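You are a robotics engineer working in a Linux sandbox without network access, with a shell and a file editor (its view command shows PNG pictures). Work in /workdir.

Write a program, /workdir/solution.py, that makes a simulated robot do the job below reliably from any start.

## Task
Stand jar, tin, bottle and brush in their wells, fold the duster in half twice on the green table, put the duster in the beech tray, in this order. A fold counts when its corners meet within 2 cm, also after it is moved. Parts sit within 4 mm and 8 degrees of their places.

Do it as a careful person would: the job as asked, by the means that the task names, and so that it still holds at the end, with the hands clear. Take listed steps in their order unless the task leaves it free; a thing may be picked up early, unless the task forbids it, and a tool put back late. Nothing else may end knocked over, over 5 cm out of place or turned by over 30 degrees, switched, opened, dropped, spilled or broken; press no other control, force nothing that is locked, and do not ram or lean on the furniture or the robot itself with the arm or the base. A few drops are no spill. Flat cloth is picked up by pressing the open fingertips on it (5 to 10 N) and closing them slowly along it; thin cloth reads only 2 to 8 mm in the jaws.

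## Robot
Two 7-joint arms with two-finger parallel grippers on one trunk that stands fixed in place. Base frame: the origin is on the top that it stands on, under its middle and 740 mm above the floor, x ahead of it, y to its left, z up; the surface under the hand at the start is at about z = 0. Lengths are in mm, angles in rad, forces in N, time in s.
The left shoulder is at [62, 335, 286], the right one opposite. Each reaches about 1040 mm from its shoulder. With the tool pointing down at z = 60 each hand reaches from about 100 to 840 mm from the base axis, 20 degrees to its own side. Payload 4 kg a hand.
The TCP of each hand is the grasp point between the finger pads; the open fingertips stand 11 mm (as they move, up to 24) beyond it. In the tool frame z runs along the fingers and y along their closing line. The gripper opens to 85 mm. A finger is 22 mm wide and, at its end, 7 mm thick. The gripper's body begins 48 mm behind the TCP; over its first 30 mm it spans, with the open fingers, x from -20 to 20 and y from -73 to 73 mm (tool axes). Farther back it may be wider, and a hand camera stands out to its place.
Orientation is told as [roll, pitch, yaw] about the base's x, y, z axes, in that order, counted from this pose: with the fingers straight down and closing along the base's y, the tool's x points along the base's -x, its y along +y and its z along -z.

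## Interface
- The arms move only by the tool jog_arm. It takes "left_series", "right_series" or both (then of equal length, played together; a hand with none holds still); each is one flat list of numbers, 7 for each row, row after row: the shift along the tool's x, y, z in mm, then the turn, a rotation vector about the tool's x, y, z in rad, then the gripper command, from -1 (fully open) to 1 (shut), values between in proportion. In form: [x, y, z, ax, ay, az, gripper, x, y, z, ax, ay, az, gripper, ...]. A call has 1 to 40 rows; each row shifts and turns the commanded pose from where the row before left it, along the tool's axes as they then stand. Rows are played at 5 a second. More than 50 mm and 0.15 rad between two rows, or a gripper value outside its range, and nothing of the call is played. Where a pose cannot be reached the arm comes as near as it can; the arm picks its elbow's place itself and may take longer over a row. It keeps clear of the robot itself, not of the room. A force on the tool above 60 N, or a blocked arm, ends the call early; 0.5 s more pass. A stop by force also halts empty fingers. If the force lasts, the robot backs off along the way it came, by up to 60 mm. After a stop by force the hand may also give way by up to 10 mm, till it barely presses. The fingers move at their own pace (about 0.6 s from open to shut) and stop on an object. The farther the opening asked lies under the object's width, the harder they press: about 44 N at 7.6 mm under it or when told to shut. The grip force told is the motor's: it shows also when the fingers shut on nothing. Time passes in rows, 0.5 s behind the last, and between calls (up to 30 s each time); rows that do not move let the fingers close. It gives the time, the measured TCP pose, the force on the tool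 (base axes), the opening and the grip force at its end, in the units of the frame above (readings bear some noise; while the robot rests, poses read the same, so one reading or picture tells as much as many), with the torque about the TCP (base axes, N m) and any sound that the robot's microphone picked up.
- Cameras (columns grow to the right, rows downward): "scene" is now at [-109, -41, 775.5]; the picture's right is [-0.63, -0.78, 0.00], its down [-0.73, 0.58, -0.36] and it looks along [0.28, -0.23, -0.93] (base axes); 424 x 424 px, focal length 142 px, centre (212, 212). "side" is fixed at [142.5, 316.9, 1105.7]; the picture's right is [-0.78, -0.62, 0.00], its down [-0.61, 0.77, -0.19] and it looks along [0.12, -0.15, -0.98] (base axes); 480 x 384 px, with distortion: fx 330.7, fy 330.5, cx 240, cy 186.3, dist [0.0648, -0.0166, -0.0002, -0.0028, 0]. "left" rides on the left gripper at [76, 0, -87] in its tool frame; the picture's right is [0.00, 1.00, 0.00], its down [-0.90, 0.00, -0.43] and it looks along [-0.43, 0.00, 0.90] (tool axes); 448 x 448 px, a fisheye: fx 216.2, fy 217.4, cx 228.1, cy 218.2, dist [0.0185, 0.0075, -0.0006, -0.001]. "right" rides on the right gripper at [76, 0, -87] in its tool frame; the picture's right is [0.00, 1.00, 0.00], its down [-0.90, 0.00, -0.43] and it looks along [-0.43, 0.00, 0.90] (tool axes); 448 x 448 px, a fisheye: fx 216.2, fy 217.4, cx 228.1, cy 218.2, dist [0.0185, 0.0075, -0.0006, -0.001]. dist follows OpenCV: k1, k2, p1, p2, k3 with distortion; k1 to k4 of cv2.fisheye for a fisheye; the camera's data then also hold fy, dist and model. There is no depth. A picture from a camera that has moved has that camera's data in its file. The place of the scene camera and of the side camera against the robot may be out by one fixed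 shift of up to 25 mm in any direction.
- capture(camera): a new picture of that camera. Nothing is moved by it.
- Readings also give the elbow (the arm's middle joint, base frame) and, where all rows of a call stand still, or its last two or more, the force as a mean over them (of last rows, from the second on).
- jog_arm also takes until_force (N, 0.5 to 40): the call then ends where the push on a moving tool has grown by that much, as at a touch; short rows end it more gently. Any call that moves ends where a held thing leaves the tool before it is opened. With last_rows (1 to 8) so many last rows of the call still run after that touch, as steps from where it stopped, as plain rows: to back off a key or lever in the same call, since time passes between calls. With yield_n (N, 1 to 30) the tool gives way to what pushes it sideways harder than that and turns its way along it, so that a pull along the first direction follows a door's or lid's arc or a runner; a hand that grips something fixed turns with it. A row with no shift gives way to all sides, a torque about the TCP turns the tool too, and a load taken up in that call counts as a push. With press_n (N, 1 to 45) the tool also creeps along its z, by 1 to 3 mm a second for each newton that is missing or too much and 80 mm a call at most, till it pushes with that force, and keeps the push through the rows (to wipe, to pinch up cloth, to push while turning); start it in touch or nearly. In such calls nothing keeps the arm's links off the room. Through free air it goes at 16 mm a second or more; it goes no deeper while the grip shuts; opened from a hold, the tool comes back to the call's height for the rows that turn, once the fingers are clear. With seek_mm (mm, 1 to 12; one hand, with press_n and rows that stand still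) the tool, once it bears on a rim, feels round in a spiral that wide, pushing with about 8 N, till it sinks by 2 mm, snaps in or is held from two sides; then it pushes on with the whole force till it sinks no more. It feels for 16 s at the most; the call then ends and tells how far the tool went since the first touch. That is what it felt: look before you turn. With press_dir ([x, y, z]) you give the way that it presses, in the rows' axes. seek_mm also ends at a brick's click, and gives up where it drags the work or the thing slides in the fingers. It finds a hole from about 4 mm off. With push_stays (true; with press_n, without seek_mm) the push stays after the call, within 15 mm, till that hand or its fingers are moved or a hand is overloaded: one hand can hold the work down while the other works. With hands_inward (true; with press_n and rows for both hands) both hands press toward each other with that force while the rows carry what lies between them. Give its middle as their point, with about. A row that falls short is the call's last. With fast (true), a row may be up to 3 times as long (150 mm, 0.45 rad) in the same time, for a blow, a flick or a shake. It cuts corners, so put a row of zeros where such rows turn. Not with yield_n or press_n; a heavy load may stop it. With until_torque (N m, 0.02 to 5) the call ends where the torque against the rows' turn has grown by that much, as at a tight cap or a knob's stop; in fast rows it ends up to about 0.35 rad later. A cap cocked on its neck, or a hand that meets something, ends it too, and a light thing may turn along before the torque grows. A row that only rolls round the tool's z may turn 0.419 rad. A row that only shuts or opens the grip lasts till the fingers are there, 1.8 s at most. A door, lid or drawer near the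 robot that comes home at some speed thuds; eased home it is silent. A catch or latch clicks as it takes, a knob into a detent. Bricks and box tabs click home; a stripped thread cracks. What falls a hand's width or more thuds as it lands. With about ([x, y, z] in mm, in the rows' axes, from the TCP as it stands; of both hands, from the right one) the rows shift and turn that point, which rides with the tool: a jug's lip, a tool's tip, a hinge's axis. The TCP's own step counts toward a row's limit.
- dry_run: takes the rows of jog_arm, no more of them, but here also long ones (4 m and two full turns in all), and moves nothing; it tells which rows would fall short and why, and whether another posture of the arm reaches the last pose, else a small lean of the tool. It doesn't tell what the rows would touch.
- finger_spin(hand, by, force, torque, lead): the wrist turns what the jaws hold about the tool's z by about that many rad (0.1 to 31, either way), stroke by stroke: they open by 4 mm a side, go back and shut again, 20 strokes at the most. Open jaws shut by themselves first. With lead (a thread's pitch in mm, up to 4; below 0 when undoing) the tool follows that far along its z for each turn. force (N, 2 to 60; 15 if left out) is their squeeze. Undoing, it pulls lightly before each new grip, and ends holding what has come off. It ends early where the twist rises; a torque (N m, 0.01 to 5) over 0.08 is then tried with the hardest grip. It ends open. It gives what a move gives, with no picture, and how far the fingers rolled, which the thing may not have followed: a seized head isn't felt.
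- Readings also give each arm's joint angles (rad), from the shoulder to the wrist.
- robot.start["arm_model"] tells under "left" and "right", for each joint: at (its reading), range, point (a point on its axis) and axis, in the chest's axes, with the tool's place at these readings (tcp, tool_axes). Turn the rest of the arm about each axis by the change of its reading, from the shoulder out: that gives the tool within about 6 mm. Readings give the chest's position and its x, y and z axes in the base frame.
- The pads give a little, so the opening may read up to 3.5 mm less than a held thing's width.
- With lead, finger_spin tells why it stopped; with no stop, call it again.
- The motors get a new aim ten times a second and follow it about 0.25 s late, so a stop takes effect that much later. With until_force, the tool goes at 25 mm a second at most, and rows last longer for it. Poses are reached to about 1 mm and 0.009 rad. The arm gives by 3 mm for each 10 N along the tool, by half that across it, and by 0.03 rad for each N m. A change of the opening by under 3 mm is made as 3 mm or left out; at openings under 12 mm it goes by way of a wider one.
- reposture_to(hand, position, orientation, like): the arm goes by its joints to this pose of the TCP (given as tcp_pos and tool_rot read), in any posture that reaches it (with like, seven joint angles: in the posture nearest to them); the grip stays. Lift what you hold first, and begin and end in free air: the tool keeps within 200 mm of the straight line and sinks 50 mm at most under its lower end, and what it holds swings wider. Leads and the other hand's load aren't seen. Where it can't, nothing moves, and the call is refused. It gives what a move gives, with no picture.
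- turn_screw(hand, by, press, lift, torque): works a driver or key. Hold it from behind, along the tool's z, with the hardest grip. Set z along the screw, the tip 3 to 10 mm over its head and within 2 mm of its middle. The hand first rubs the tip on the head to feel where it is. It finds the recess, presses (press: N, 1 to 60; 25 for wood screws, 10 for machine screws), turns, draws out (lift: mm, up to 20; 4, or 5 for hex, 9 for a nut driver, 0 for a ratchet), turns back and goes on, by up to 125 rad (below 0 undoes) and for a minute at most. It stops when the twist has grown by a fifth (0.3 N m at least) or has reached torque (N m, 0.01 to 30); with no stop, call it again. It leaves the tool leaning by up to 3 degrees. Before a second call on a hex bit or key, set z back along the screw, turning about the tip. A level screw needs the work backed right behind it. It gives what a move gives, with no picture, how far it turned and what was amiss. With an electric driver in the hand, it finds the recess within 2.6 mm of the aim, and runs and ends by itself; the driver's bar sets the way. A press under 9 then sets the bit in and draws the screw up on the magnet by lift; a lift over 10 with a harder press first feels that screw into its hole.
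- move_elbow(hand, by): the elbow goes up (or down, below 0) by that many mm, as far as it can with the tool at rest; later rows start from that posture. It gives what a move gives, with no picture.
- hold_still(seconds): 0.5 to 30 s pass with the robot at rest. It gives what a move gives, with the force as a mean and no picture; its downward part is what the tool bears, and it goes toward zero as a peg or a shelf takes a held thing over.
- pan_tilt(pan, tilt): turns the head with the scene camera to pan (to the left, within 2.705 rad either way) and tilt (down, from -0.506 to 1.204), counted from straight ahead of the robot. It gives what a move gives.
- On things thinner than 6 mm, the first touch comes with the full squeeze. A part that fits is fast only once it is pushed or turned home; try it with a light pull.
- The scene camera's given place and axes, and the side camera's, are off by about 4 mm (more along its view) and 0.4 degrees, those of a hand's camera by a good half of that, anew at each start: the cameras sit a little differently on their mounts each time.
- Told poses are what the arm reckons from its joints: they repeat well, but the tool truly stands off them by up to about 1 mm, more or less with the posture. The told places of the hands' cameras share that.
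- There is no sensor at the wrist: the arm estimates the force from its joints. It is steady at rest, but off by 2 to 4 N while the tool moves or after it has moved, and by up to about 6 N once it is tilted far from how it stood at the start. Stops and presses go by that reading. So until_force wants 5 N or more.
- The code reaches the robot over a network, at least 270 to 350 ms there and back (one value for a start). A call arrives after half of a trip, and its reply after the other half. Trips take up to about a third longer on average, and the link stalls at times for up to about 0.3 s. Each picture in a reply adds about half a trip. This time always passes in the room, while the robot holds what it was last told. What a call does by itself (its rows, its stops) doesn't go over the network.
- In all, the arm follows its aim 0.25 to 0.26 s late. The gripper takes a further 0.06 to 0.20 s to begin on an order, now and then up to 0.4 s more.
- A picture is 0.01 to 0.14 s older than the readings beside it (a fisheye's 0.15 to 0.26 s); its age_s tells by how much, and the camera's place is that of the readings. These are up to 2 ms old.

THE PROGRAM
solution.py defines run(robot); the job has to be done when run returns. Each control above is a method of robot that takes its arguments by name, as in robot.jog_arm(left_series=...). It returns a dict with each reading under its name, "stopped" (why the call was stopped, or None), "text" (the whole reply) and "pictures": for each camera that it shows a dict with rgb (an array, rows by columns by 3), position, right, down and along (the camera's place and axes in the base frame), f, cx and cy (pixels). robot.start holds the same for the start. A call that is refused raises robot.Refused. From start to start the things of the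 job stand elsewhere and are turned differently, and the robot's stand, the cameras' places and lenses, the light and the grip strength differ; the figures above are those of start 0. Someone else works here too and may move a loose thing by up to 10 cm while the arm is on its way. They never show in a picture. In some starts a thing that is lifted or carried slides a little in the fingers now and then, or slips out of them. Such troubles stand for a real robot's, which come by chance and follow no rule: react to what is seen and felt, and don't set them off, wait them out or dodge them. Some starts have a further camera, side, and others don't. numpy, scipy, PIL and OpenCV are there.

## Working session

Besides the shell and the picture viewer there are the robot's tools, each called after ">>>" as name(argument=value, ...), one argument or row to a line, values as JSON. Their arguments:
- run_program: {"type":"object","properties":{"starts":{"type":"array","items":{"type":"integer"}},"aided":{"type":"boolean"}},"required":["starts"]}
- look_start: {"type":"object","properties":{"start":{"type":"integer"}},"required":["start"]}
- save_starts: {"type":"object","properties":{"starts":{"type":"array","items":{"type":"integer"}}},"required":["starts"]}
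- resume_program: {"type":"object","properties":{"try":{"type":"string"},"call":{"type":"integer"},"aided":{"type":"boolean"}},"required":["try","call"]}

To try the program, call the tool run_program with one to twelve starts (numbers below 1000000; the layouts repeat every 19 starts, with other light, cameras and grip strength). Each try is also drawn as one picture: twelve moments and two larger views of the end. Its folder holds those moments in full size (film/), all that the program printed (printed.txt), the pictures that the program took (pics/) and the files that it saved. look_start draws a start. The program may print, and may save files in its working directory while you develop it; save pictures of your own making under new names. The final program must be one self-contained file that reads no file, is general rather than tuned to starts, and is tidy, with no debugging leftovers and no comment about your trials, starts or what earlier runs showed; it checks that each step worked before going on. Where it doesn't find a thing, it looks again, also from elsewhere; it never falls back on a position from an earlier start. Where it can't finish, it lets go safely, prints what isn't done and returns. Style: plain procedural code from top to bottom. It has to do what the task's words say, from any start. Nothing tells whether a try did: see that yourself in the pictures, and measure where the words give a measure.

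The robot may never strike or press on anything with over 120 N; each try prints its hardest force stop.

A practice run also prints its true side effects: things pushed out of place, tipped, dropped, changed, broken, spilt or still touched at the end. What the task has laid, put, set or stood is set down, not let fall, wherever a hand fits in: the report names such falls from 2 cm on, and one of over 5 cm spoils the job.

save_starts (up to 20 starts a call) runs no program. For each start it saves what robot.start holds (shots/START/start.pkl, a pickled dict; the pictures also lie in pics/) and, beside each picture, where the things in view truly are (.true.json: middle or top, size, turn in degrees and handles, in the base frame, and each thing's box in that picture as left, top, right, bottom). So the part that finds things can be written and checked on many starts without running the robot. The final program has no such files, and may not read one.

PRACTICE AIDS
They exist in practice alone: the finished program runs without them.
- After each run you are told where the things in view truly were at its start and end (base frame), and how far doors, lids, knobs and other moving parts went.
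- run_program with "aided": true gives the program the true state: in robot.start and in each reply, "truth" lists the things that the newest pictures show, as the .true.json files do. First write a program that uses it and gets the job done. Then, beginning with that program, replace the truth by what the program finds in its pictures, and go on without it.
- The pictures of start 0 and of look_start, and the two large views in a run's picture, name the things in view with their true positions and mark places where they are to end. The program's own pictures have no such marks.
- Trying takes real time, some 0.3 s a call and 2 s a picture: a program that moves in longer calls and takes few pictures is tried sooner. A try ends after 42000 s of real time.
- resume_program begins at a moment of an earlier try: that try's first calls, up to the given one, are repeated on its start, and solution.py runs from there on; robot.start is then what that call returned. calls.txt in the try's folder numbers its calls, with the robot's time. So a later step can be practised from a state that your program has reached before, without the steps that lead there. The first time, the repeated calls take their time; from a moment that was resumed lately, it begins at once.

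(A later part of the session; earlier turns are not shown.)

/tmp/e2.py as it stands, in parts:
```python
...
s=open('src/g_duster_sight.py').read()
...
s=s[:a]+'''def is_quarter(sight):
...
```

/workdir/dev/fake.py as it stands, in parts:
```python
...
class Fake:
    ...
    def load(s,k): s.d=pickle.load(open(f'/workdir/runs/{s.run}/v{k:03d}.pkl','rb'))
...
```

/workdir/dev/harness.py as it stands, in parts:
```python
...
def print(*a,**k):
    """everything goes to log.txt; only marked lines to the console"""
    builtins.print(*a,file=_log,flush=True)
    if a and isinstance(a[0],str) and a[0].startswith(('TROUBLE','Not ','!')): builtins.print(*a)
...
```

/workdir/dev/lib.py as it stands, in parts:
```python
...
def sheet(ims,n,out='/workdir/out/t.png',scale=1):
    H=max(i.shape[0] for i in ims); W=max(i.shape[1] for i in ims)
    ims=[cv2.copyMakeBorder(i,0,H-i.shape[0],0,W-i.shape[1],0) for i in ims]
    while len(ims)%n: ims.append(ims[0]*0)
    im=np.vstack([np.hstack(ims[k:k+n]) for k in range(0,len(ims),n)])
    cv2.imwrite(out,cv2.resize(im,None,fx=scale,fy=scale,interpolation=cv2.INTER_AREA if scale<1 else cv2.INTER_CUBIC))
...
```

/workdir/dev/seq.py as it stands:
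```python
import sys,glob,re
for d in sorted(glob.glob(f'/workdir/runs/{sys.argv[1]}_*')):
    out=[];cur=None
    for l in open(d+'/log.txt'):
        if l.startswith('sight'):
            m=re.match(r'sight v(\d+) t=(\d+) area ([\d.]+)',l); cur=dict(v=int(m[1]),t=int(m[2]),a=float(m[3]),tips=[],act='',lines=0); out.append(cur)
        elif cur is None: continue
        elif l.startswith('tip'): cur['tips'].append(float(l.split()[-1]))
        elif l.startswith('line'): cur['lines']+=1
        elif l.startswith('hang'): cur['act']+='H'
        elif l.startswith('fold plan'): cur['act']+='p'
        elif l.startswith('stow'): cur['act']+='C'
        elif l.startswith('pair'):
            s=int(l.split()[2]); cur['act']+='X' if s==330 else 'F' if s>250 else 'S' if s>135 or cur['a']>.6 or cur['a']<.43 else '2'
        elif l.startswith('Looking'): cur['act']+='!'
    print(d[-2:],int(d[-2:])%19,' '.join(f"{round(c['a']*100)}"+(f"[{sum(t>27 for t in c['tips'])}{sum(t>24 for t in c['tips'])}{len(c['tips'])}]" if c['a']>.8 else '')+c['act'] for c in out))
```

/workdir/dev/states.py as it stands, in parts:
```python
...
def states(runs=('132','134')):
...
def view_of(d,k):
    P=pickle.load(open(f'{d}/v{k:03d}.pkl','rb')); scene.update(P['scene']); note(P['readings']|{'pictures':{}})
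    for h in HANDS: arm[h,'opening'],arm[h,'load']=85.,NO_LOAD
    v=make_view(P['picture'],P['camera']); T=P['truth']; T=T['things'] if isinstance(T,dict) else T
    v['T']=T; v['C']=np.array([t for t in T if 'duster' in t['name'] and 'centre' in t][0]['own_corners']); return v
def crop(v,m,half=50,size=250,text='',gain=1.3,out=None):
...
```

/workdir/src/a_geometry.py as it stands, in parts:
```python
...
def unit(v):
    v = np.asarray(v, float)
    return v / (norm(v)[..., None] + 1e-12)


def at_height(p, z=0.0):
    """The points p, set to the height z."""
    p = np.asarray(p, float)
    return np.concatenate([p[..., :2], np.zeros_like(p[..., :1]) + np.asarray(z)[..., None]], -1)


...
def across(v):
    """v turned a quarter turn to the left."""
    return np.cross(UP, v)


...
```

```bash
cd /workdir && python3 dev/seq.py 139; cat > dev/b3.py <<'E'
import json,glob,sys,numpy as np
norm=np.linalg.norm
for d in sorted(glob.glob('/workdir/runs/139_*'),key=lambda s:int(s.split('start')[1])):
    out=[]
    for l in open(d+'/rec.jsonl'):
        r=json.loads(l)
        if r['stage']==0 and r['area']>.8 and r['C']:
            C=np.array(r['C']); m=C.mean(0)
            out.append(f"v{r['v']}@{r['t']:.0f}["+' '.join(f"{norm((c-m)[:2])-200:.0f}z{c[2]:.0f}" for c in C)+']')
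        elif r['stage']=='flat': out.append('F\n     ')
    print(d[-3:],' '.join(out))
E
python3 dev/b3.py
```

```text
00 0 25H 31X 62S 83[222]S 97[333]S 90[222]S 98[344]pF 522 27C 27C 27C 27 28H 35X 32S 32S 56H 512 46S 64S 79S 93[223]S 96[444]pF 522 27C 28 28H 38S 30X 43S 96[134]S 92[233]S 98[244]S 93[233]S 90[244]S 90[333]S 97[234]S 95[233]S 96[344]pF 522! 45
02 2 20H 27X 73S 19H 31X 62S 96[344]pF 512 26C 26 26C! 25H 24H 45S 39S 38H 36X 27S 34S 56H 522 42X 62S 82[233]S 81[222]S 81[122]S 86[222]S 96[333]S 80S 84[222]S 79S 96[222]S 81[222]S 89[222]S 90[344]pF 502! 46S 43S 80S 81[122]S 85[000]
04 4 21H 40X 47S 79S 46S 90[114]S 98[224]S 98[134]S 95[124]S 95[224]S 96[124]S 95[224]S 96[114]S 93[223]S 96[123]S 94[223]S 95[223]S 94[112]S 95[224]S 95[223]S 94[444]pF 512 27C 27C 27C 27 28H 37S 68S 88[223]S 91[223]S 97[334]S 97[223]S 89[333]S 96[223]S 98[234]S 96[223]S 91[123]S 95[133]pF 512 27C! 27C! 27C! 27 28H 42S 80S 86[000]
05 5 16H 26X 36X 36S 75S 98[444]pF 512 28 28H 442 83[444]S 96[444]pF 512 27C 27C 26 26C 27 28H 23H 22H 23X 28X 48S 59S 82[222]S 95[444]pF 512 27C 25C 28 28H 36S 73S 87[222]S 98[333]S 98[344]pF 512 27C! 27C 28C 27 27H 35X 70S 85[233]S 94[233]S 95[234]S 96[123]S 96[334]S 97[000]
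08 8 17H 25X 36X 34H 43S 67S 97[334]S 97[344]pF 522 27C 28 28H 37X 33X 32H 42X 66S 91[222]S 79S 95[344]pF 512 27C! 27C! 27C! 27C! 27C! 27C! 27 27H 18H 28X 48X 35S 39S 47H 38S 80S 81[111]S 89[233]S 92[223]S 89[223]S 89[111]S 94[333]S 95[444]S 87[222]S 98[000]
09 9 19H 35X 53S 22H 27X 31X 32H 56S 94[133]S 90[222]S 92[233]S 94[234]pF 512 27C 27C 27C 26 27H 32X 33X 33H 30X 44S 34S 36H 41S 47X 65S 87[123]S 86[223]S 90[113]S 93[234]S 95[233]S 76S 91[112]S 78S 82[011]S 68S 82[122]S 91[112]S 94[234]pF 512 27C 27C 27C 26 26
10 10 16H 32X 72S 94[444]pF 512 27C 27C 26C 26C 25C! 25 21H 54S 94[333]S 95[244]pF 502 27C 25C 27 27H 35X 67S 77S 82[000]S 94[444]S 94[444]S 92[222]S 92[222]S 93[334]S 91[222]S 95[333]S 93[223]S 92[111]S 93[334]pF 472 26C 25C 25C 26 26C 26 24C! 25H 40X 37X 42H 35S 36X 30S 32S 46H 26X 26X 31
12 12 23H 42X 47S 87[222]S 96[444]S 94[233]S 99[334]S 97[344]pF 522 28C! 28C! 28C! 28 28H 45X 56S 97[344]pF 522! 47S 40S 36H 44S 43X 52S 97[344]pF 522 27C! 27C! 27C! 27C! 27C! 27C! 27 27H 39X 36X 76S 96[234]S 97[344]pF 522 27C 27C 27C 26C 26 26C 26 26C 32 30H 39S 36X 54
14 14 17H 442 71S 85[222]S 87[333]S 87[233]S 91[333]S 91[223]S 95[334]S 97[334]S 93[344]pF 502! 48S 95[334]S 95[333]S 96[333]S 96[334]S 96[334]S 94[234]S 98[334]S 92[334]S 95[445]pF 512 27C 27C 27C 26 26C 26 26H 41X 52S 87[122]S 93[233]S 98[233]S 97[223]S 95[233]S 97[344]pF 51S 28 28H 23H 34X 42X 57S 90[234]S 96[234]S 95[112]S 92[133]S 95[112]S 91[000]
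16 16 16H 38X 58S 53S 85[112]S 99[333]S 100[334]S 99[234]S 98[234]S 98[234]S 98[234]S 97[234]S 97[234]pF 512 27C 28 28H 25X 28X 27H 51X 47X 49H 34X 73S 89[223]S 96[334]S 97[244]S 95[334]S 95[112]S 97[344]pF 522 27C 27C 28 28H 27X 25X 45H 45S 49X 36X 48S 90[000]
17 17 19H 36X 46S 49S 88[222]S 97[333]S 100[444]pF 522 27C 26 26C 26 26C 26 26H 38X 41S 61S 96[444]pF 51 52S 88[333]S 97[233]S 95[333]S 97[333]S 98[444]pF 522 27C 26C 26C! 26 26H 40X 63S 88[122]S 97[344]pF 522 27C 26C! 26C 28 28H 29X 62S 97[223]S 95[334]pF 522! 45S 43X 43S 34
99 4 20H 31X 47X 55S 81[333]S 97[334]S! 97[334]S 96[333]S 96[334]S 92[222]S 94[333]S 80S 69S 77X 54S 42S 53H 35S 54S 80S 61S 90[123]S 99[234]pF 522! 46S 41H 30S 46S 66S 84[112]S! 84[112]S 84[113]S 94[333]S 96[333]S 88[113]S! 87[222]S! 86[122]S 88[333]pF 502! 46S 47
t99 v39@527[-13z18 -63z4 18z1 -72z1] v40@605[12z18 5z2 14z1 -12z1] v41@646[12z18 5z2 14z1 -12z1] v45@720[11z18 7z2 14z4 -19z1] v46@803[13z17 0z1 13z1 -13z1] v47@877[-2z17 11z2 -33z1 -36z1] v48@950[7z16 -0z4 17z1 -20z1] v49@1024[19z13 -85z1 -1z-6 -66z8] v58@1550[-21z1 -44z16 -33z2 -25z25] v60@1708[15z1 -41z7 4z6 -19z24] v61@1788[15z1 8z1 19z5 7z14] F
      v70@2252[-23z41 -29z22 -15z7 -22z9] v71@2271[-23z41 -29z22 -15z7 -22z9] v72@2321[30z-15 -65z7 2z4 -31z1] v73@2381[10z8 9z14 14z2 -13z1] v74@2443[18z4 -5z3 17z2 9z1] v75@2517[-1z7 8z6 10z3 -8z1] v77@2611[-3z2 7z7 8z3 -7z1] v79@2697[0z1 5z7 8z3 -11z1] v80@2773[25z5 -0z13 6z7 -21z2] F
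     
100 v63@717[-22z1 -8z1 1z8 8z1] v64@785[22z1 13z1 16z14 2z1] v65@845[17z-25 -17z7 12z7 1z10] v66@905[22z6 16z1 14z10 6z8] F
      v96@1775[15z-22 -5z-13 14z1 3z18] v97@1847[20z8 11z1 12z6 6z12] F
      v112@2308[23z1 -11z1 12z2 -3z14] v113@2365[16z0 4z1 18z4 -3z-10] v114@2419[22z2 -2z1 15z3 1z15] v115@2475[16z2 9z1 18z4 -0z-10] v116@2541[-7z1 -11z1 7z4 7z16] v117@2610[20z4 -8z1 8z5 -7z10] v118@2673[20z11 -3z1 15z6 1z16] v119@2738[15z8 9z1 10z1 2z9] v120@2802[16z9 -2z1 17z5 7z13] F
     
102 v43@752[-1z15 18z-10 13z15 8z6] F
      v70@1797[-1z1 -13z1 -9z1 -21z26] v71@1871[-5z5 -14z-1 -22z5 -28z33] v72@1934[6z1 -15z0 -22z3 -51z23] v73@1991[13z1 2z1 8z9 2z1] v74@2064[24z1 14z1 7z17 -2z1] v75@2132[12z-47 -10z-46 -6z15 -18z1] v76@2196[12z1 -73z1 10z6 -10z1] v78@2339[14z2 1z1 13z9 19z1] v79@2398[7z5 1z15 9z-41 -5z-46] v80@2463[14z1 1z4 10z10 1z1] v81@2525[19z3 12z4 1z4 8z-1] F
      v86@2811[-8z1 -29z20 3z7 -4z1] v87@2871[7z1 -11z23 9z-37 -11z-47]
104 v36@594[-1z1 -14z1 18z9 -14z1] v37@659[21z1 -12z1 19z1 -4z1] v38@728[18z1 -4z1 20z1 -7z1] v39@800[14z1 -6z1 16z1 -12z1] v40@862[20z4 -14z1 13z6 -5z1] v41@930[17z1 -6z1 14z3 -14z1] v42@984[19z2 -10z1 12z1 -4z1] v43@1055[15z3 -5z1 14z2 -13z1] v44@1118[15z5 -18z1 15z1 -6z1] v45@1190[13z1 6z1 12z1 -13z1] v46@1244[13z5 -7z1 17z1 -3z1] v47@1312[17z1 2z8 11z4 -28z5] v48@1375[16z9 2z1 11z1 -1z1] v49@1444[13z1 10z6 12z1 -15z1] v50@1504[13z9 1z1 15z1 -4z1] v51@1571[14z2 6z8 17z2 -24z1] F
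      v75@1997[8z20 -30z1 12z1 -17z1] v76@2057[17z16 -34z1 12z1 -15z1] v77@2126[14z3 11z1 19z1 -6z1] v78@2190[20z12 -25z1 13z1 -9z1] v79@2257[11z18 2z1 16z1 -30z1] v80@2312[18z16 -22z1 14z1 -8z1] v81@2375[17z5 9z1 16z5 -0z1] v82@2424[20z10 -24z1 12z5 -9z1] v83@2487[13z7 -8z1 14z1 -13z1] v84@2548[16z5 6z1 14z1 -9z1] F
     
105 v35@538[17z1 2z25 26z1 8z6] F
      v44@777[-23z1 30z21 -92z9 -3z4] v45@841[-7z35 13z7 15z1 12z4] F
      v80@1558[-8z1 -24z1 -72z1 -0z6] v81@1613[12z4 10z20 18z1 6z12] F
      v101@2037[-2z1 -24z5 -0z32 -6z9] v102@2105[7z8 11z19 19z1 4z17] v103@2159[17z1 11z18 19z1 5z2] F
      v126@2609[28z1 -39z14 7z1 -99z1] v127@2687[15z1 -10z11 20z1 -0z2] v128@2742[9z1 -4z15 21z1 -6z19] v129@2808[17z1 -7z15 18z-7 -3z1] v130@2866[19z1 -2z16 18z1 7z3]
108 v41@665[18z1 -7z1 22z0 11z7] v42@720[16z1 3z1 22z1 13z9] F
      v60@1293[-7z-48 -1z1 12z2 -18z11] v62@1429[8z1 9z1 17z1 11z11] F
      v106@2382[-3z2 -5z16 -20z15 0z1] v107@2458[21z2 -40z4 10z6 -5z1] v108@2518[-2z1 13z8 13z8 -8z1] v109@2610[19z11 -102z1 12z12 -34z1] v110@2684[0z1 -27z1 11z10 -27z28] v111@2746[19z10 -0z16 8z23 -19z8] v112@2818[18z19 1z16 6z22 -17z7] v113@2889[9z6 -11z12 14z14 -40z1]
109 v41@750[12z7 8z-8 14z6 -7z16] v42@828[-30z1 -1z1 1z1 15z1] v43@893[24z1 1z1 12z7 5z-4] v44@963[19z1 -2z1 18z-3 -1z19] F
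      v79@1990[7z-41 1z8 11z1 -12z1] v80@2078[-73z2 0z4 -20z1 0z-11] v81@2136[-63z1 16z6 -19z-18 -9z1] v82@2210[16z1 5z1 8z1 -9z1] v83@2276[14z4 6z7 16z-4 -12z4] v85@2420[-16z-57 -29z32 -8z1 12z1] v87@2550[-1z2 -17z3 1z-8 6z9] v89@2717[-25z-72 -14z3 -1z1 -35z4] v90@2786[9z-18 1z3 -5z1 -17z1] v91@2856[14z-3 4z4 2z6 -11z1] F
     
110 v35@424[16z-4 -0z1 20z3 -30z1] F
      v69@860[12z2 -5z2 20z1 -34z11] v70@910[14z1 10z1 9z1 14z2] F
      v91@1391[17z1 -0z13 9z1 -38z1] v92@1449[18z2 -5z4 16z1 -34z3] v93@1502[20z3 -6z4 16z1 -26z1] v94@1545[19z3 -12z4 11z1 -24z1] v95@1617[14z1 2z7 16z1 -27z1] v96@1670[13z1 6z8 17z1 -1z1] v97@1725[17z1 2z1 16z5 -13z4] v98@1778[18z2 5z2 22z1 -21z9] v99@1833[16z1 1z2 19z1 -13z9] v100@1901[14z2 9z3 19z8 -10z3] v101@1947[12z1 2z2 18z1 -1z1] F
     
112 v32@420[-13z1 8z2 7z1 -6z18] v33@479[21z1 16z1 14z4 8z14] v34@538[18z1 -7z1 15z5 -12z1] v35@606[21z1 12z1 19z4 10z1] v36@654[13z2 7z1 19z4 13z1] F
      v58@1115[24z8 8z4 18z10 6z1] F
      v68@1610[16z10 14z1 13z9 7z5] F
      v106@2282[9z1 15z1 8z1 5z1] v108@2352[18z2 15z1 13z1 14z5] F
     
114 v34@394[6z1 12z5 -8z1 -29z1] v35@455[13z3 6z6 11z1 -40z6] v36@523[11z1 -9z1 17z1 -32z6] v37@570[19z2 3z1 21z1 -36z7] v38@632[-0z38 -4z-41 15z1 -7z1] v39@686[15z4 12z4 19z1 -16z1] v40@736[18z4 12z1 19z-5 2z1] v41@812[-2z27 14z2 17z1 -2z1] F
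      v46@1002[10z13 11z3 17z1 -21z1] v47@1051[12z7 -4z1 20z8 -7z1] v48@1122[15z12 12z2 18z6 -8z1] v49@1182[18z10 8z3 16z4 -3z1] v50@1249[13z16 12z1 15z5 -10z1] v51@1305[16z12 11z0 19z-9 1z1] v52@1358[9z26 9z3 15z1 -10z2] v53@1413[13z17 3z1 4z8 -4z1] v54@1473[8z25 9z1 10z5 -14z1] F
      v86@1951[23z1 -34z1 3z6 -19z8] v87@2009[12z1 -41z1 20z1 -9z17] v88@2056[17z1 -20z1 21z3 -3z15] v89@2107[13z9 -10z1 24z3 -12z13] v90@2168[13z4 -12z6 23z-5 -1z21] v91@2225[12z8 10z1 22z1 -3z19] F
      v105@2647[14z15 -60z2 10z5 -22z1] v106@2706[8z24 -9z13 17z2 -8z1] v107@2771[14z21 -9z14 10z4 8z1] v108@2817[-2z30 -25z14 16z1 -54z1] v109@2881[8z27 -9z14 16z5 4z1]
116 v38@562[12z1 -36z1 3z2 -49z1] v39@616[15z1 6z1 23z1 -18z1] v40@693[16z1 3z1 20z2 -13z3] v41@764[21z1 5z1 20z3 -6z1] v42@830[20z1 5z1 17z1 -5z1] v43@889[21z1 4z1 19z1 -7z1] v44@957[21z1 4z1 19z1 -7z1] v45@1020[20z1 4z1 20z2 -7z1] v46@1078[22z1 5z1 19z2 -3z1] F
      v68@1844[16z1 -5z3 4z4 -12z18] v69@1896[17z1 8z2 19z9 -7z18] v70@1963[19z1 2z2 16z1 -3z18] v71@2023[12z3 6z3 21z1 -5z18] v72@2093[16z1 9z2 13z1 2z18] v73@2165[18z1 5z5 19z4 0z17] F
     
117 v36@519[2z1 -5z1 1z5 2z2] v37@578[12z1 13z1 19z14 -7z2] v38@631[18z1 14z1 18z11 16z5] F
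      v65@1204[15z1 15z2 6z16 14z3] F
      v68@1324[5z1 -5z0 13z13 11z3] v69@1379[19z1 12z1 9z15 8z1] v70@1442[20z1 -10z3 19z11 -66z1] v71@1506[16z1 6z1 15z14 16z2] v72@1569[14z3 16z11 16z13 13z1] F
      v98@2047[-32z4 -11z11 8z8 10z1] v99@2115[18z1 5z11 15z6 7z1] F
      v123@2572[6z1 2z1 10z1 11z1] v124@2647[16z13 14z1 7z-9 2z1] F
     
```

```bash
cd /workdir && cat dev/lib.py | head -40; cat dev/states.py | head -40; grep -n -A9 "sight v051" runs/139_start104/log.txt | cut -c1-200;  grep -n -A9 "sight v035" runs/139_start110/log.txt | cut -c1-200
```

```text
import glob,pickle,sys,json,os,time
sys.path.insert(0,'/workdir/dev')
for _f in sorted(glob.glob('/workdir/src/[a-y]_*.py')): exec(compile(open(_f).read(),_f,'exec'))
from layouts import load
def start_views(i):
    s=pickle.load(open(f'/workdir/shots/{i}/start.pkl','rb')); note(s)
    return {c:make_view(p,c) for c,p in s['pictures'].items()}
def bgr(im): return np.clip(im,0,255).astype(np.uint8)[...,::-1].copy()
def sheet(ims,n,out='/workdir/out/t.png',scale=1):
    H=max(i.shape[0] for i in ims); W=max(i.shape[1] for i in ims)
    ims=[cv2.copyMakeBorder(i,0,H-i.shape[0],0,W-i.shape[1],0) for i in ims]
    while len(ims)%n: ims.append(ims[0]*0)
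    im=np.vstack([np.hstack(ims[k:k+n]) for k in range(0,len(ims),n)])
    cv2.imwrite(out,cv2.resize(im,None,fx=scale,fy=scale,interpolation=cv2.INTER_AREA if scale<1 else cv2.INTER_CUBIC))
def pkl(path):
    d=pickle.load(open(path,'rb')); note(d['readings']); scene.update(d['scene']); v=make_view(d['picture'],d['camera']); v['truth']=d.get('truth'); return v
def run_views(run,ks=None):
    fs=sorted(glob.glob(f'/workdir/runs/{run}/v*.pkl'))
    return [pkl(f) for k,f in enumerate(fs,1) if ks is None or k in ks]
_h=open('/workdir/dev/harness.py').read(); exec(_h[_h.index('def draw_sight'):_h.index('# end of shared') if '# end of shared' in _h else None])
def duster_truth(v):
    T=v['truth']; T=T['things'] if isinstance(T,dict) else T
    return [t for t in T if t['name']=='duster'][0]
def old_sight(run,k):
    v=pkl(f'/workdir/runs/{run}/v{k:03d}.pkl'); t=duster_truth(v)
    return read_duster(v,at_height(np.array(t['centre']))),np.array(t['own_corners'])
exec(open('/workdir/dev/lib.py').read())
def states(runs=('132','134')):
    out=[]
    for r in runs:
        for f in sorted(glob.glob(f'/workdir/runs/{r}_*/stow.jsonl')):
            d=f[:-11]; last=None
            for l in open(f):
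                D=json.loads(l)
                for E in D['states']:
                    if E.get('C') is None or 'trouble' in E.get('V',{}) or 'close' not in E: continue
                    C=np.array(E['C'],float); g=max(np.linalg.norm(a-b) for a in C for b in C)
                    if g<48: out.append(dict(E,dir=d,g=g,name=d[-11:].replace('_start','_')+E['tag']+str(E['v'])))
    return out
def view_of(d,k):
    P=pickle.load(open(f'{d}/v{k:03d}.pkl','rb')); scene.update(P['scene']); note(P['readings']|{'pictures':{}})
    for h in HANDS: arm[h,'opening'],arm[h,'load']=85.,NO_LOAD
    v=make_view(P['picture'],P['camera']); T=P['truth']; T=T['things'] if isinstance(T,dict) else T
    v['T']=T; v['C']=np.array([t for t in T if 'duster' in t['name'] and 'centre' in t][0]['own_corners']); return v
def crop(v,m,half=50,size=250,text='',gain=1.3,out=None):
    c=project(v,m); r=half*v['f']/norm(m-v['position']); s=np.linspace(-r,r,size)
    a=0 if out is None else angle_of(np.r_[project(v,m+out*10)-c,0])+np.pi/2
    R=np.array([[np.cos(a),-np.sin(a)],[np.sin(a),np.cos(a)]])
    G=np.stack(np.meshgrid(s,s),-1)@R.T+c
    im=np.clip(sample(v['rgb'],G)*gain,0,255).astype(np.uint8)[...,::-1].copy()
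    order=np.argsort(v['C'][:,2])
    for k,q in enumerate(v['C'][order]): cv2.circle(im,tuple(int(x) for x in ((project(v,q)-c)@R+r)/r*size/2),2,((0,0,255),(0,128,255),(0,255,255),(255,0,255))[k],-1)
    cv2.putText(im,text,(2,12),0,.4,(0,255,255)); return im
237:sight v051 t=1571 area 0.94 whole True [(1.02, [437.0, 74.0]), (1.02, [618.0, 263.0]), (0.96, [429.0, 438.0]), (0.72, [463.0, 413.0])]
238-   true [[421.0, 470.0, 2.0], [650.0, 264.0, 8.0], [436.0, 40.0, 2.0], [268.0, 254.0, 1.0]] 0.9 gaps [308, 430, 310, 265, 382, 272]
239-tip False [437.  74.   0.] 32.8
240-tip False [618. 263.   0.] 32.3
241-tip False [429. 438.   0.] 31.0
242-tip False [463. 413.   0.] 41.4
243-line [-0.2 -0.1 -0.7] [-4.8 -8.8 -9.5] 261 [-0.1  0.6] [26.6 25.3]
244-line [-0.1 -2.5 -4.7] [-3.5 -4.3 -6.2] 258 [-1.6 -0.3] [24.7 13.9]
245-fold plan 1.15 0.36
246-pair 1.15 274 [[529.0, 357.0, 0.0], [339.0, 160.0, 0.0]] -> [[477.0, 417.0, 11.0], [283.0, 223.0, 11.0]] [-0.71  0.71  0.  ]
67:sight v035 t=424 area 0.94 whole True [(1.02, [443.0, -73.0]), (1.0, [254.0, 95.0]), (0.88, [419.0, 293.0]), (0.6, [422.0, -58.0])]
68-   true [[451.0, -107.0, -4.0], [221.0, 92.0, 1.0], [418.0, 327.0, 3.0], [590.0, 117.0, 1.0]] 0.93 gaps [304, 435, 307, 264, 370, 271]
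69-tip True [443. -73.   0.] 29.7
70-tip False [254.  95.   0.] 30.7
71-tip False [419. 293.   0.] 30.6
72-tip False [422. -58.   0.] 38.0
73-line [-1.3 -3.5 -3.3] [0. 0. 0.] 258 [ 8.4 -2.8] [24.9 25.1]
74-fold plan 1.29 0.37
75-pair 1.29 275 [[522.0, 212.0, 0.0], [346.0, 1.0, 0.0]] -> [[416.0, 289.0, 11.0], [224.0, 91.0, 11.0]] [-0.72  0.7   0.  ]
76-pressed {'left': -1.0, 'right': -1.0} [9.7, 6.1]
```

```bash
cd /workdir && cat > dev/b4.py <<'E'
exec(open('/workdir/dev/states.py').read())
S=[(104,37),(104,40),(104,45),(104,49),(104,51),(110,35),(110,93),(110,98),(114,37),(114,47),(114,88),(116,39),(116,43),(116,70),(100,116),(100,120),(109,44),(99,48)]
ims=[]
for s,k in S:
    v=view_of(f'/workdir/runs/139_start{s}',k); C=v['C']; m=C.mean(0)
    for i in (1,3):
        out=unit(at_height(C[i]-m)); p=at_height(m+out*190,2)
        ims.append(crop(v,p,60,200,f"{s}.{k} c{i} r{norm((C[i]-m)[:2]):.0f} z{C[i,2]:.0f}",1.2,out))
sheet(ims,8)
E
python3 dev/b4.py
```

```text
(no output)
```

View /workdir/out/t.png

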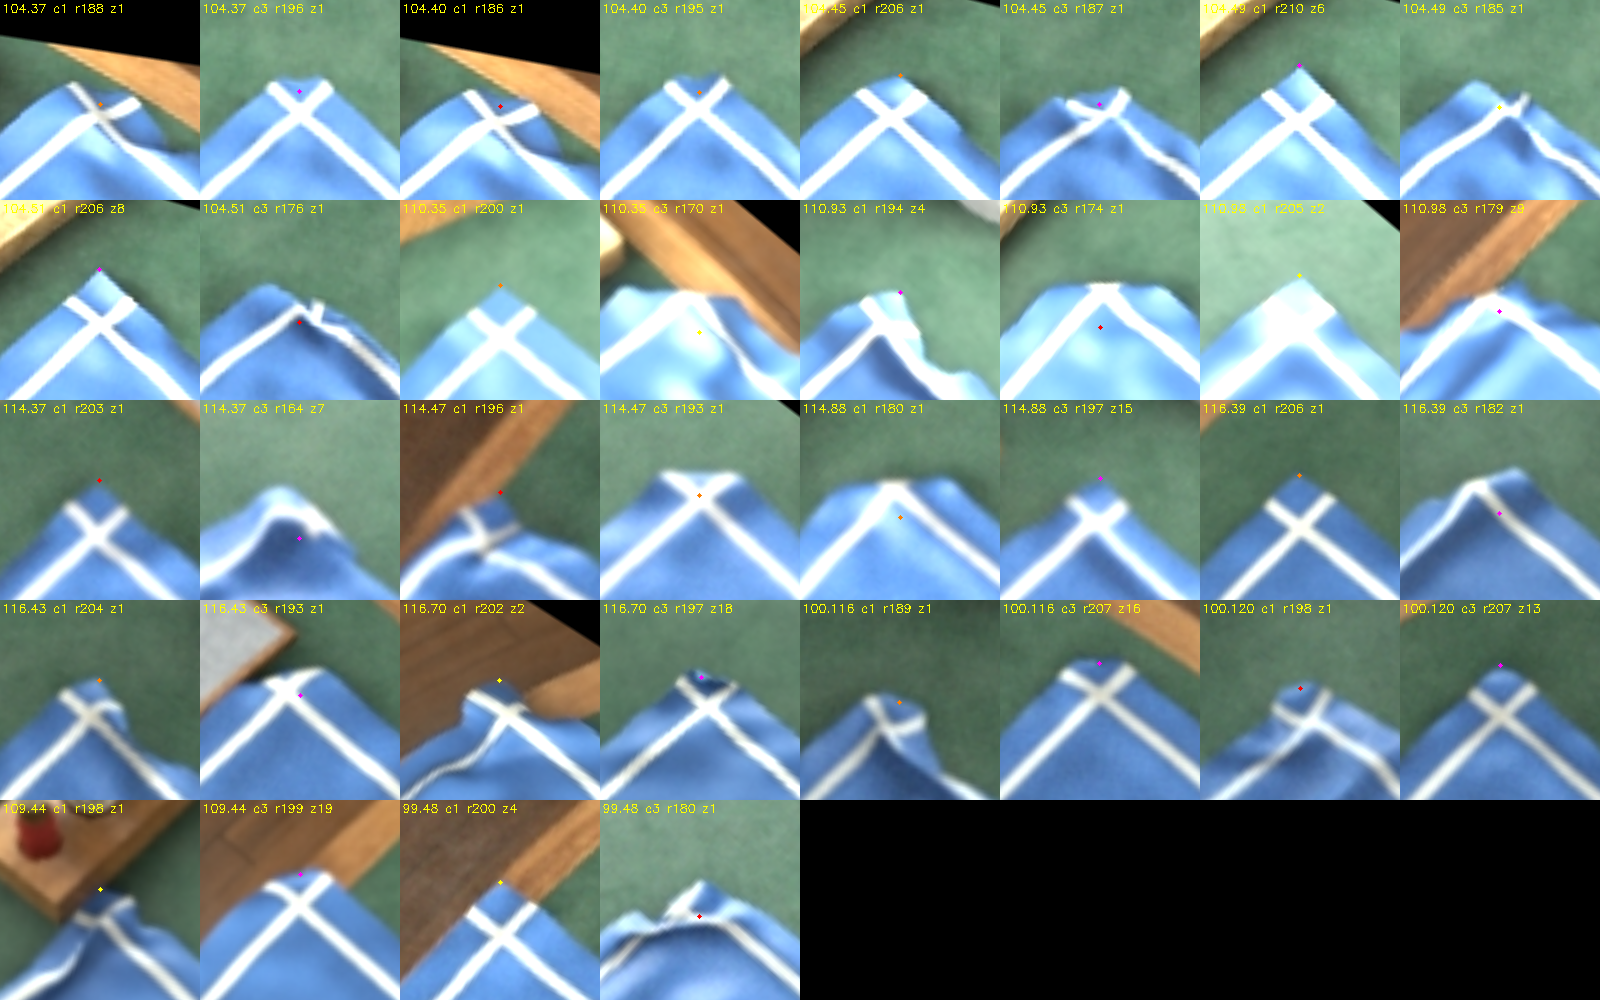

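```bash
cd /workdir && cat > dev/b5.py <<'E'
exec(open('/workdir/dev/states.py').read())
R=json.load(open('/workdir/out/halves.json')); R=[r for r in R if r['run'] in('132','134','139') and r['i']%2]
bad=[r for r in R if r['g']>20 and r['dw']>10][:24]; good=[r for r in R if r['g']<12][:16]
ims=[]
for r in bad+good:
    v=view_of(r['dir'],r['vh']); C=v['C']; m=C.mean(0); way=np.array(r['way']); p=np.array(r['Hj']); side=across(way)*np.sign((p-m)@across(way)); out=unit(side-way)
    ims.append(crop(v,at_height(p-out*15,3),50,200,f"{r['d']}.{r['vh']} g{r['g']:.0f} z{r['hi']:.0f}/{r['hj']:.0f}",1.2,out))
sheet(ims,8)
E
python3 dev/b5.py
```

```text
(no output)
```

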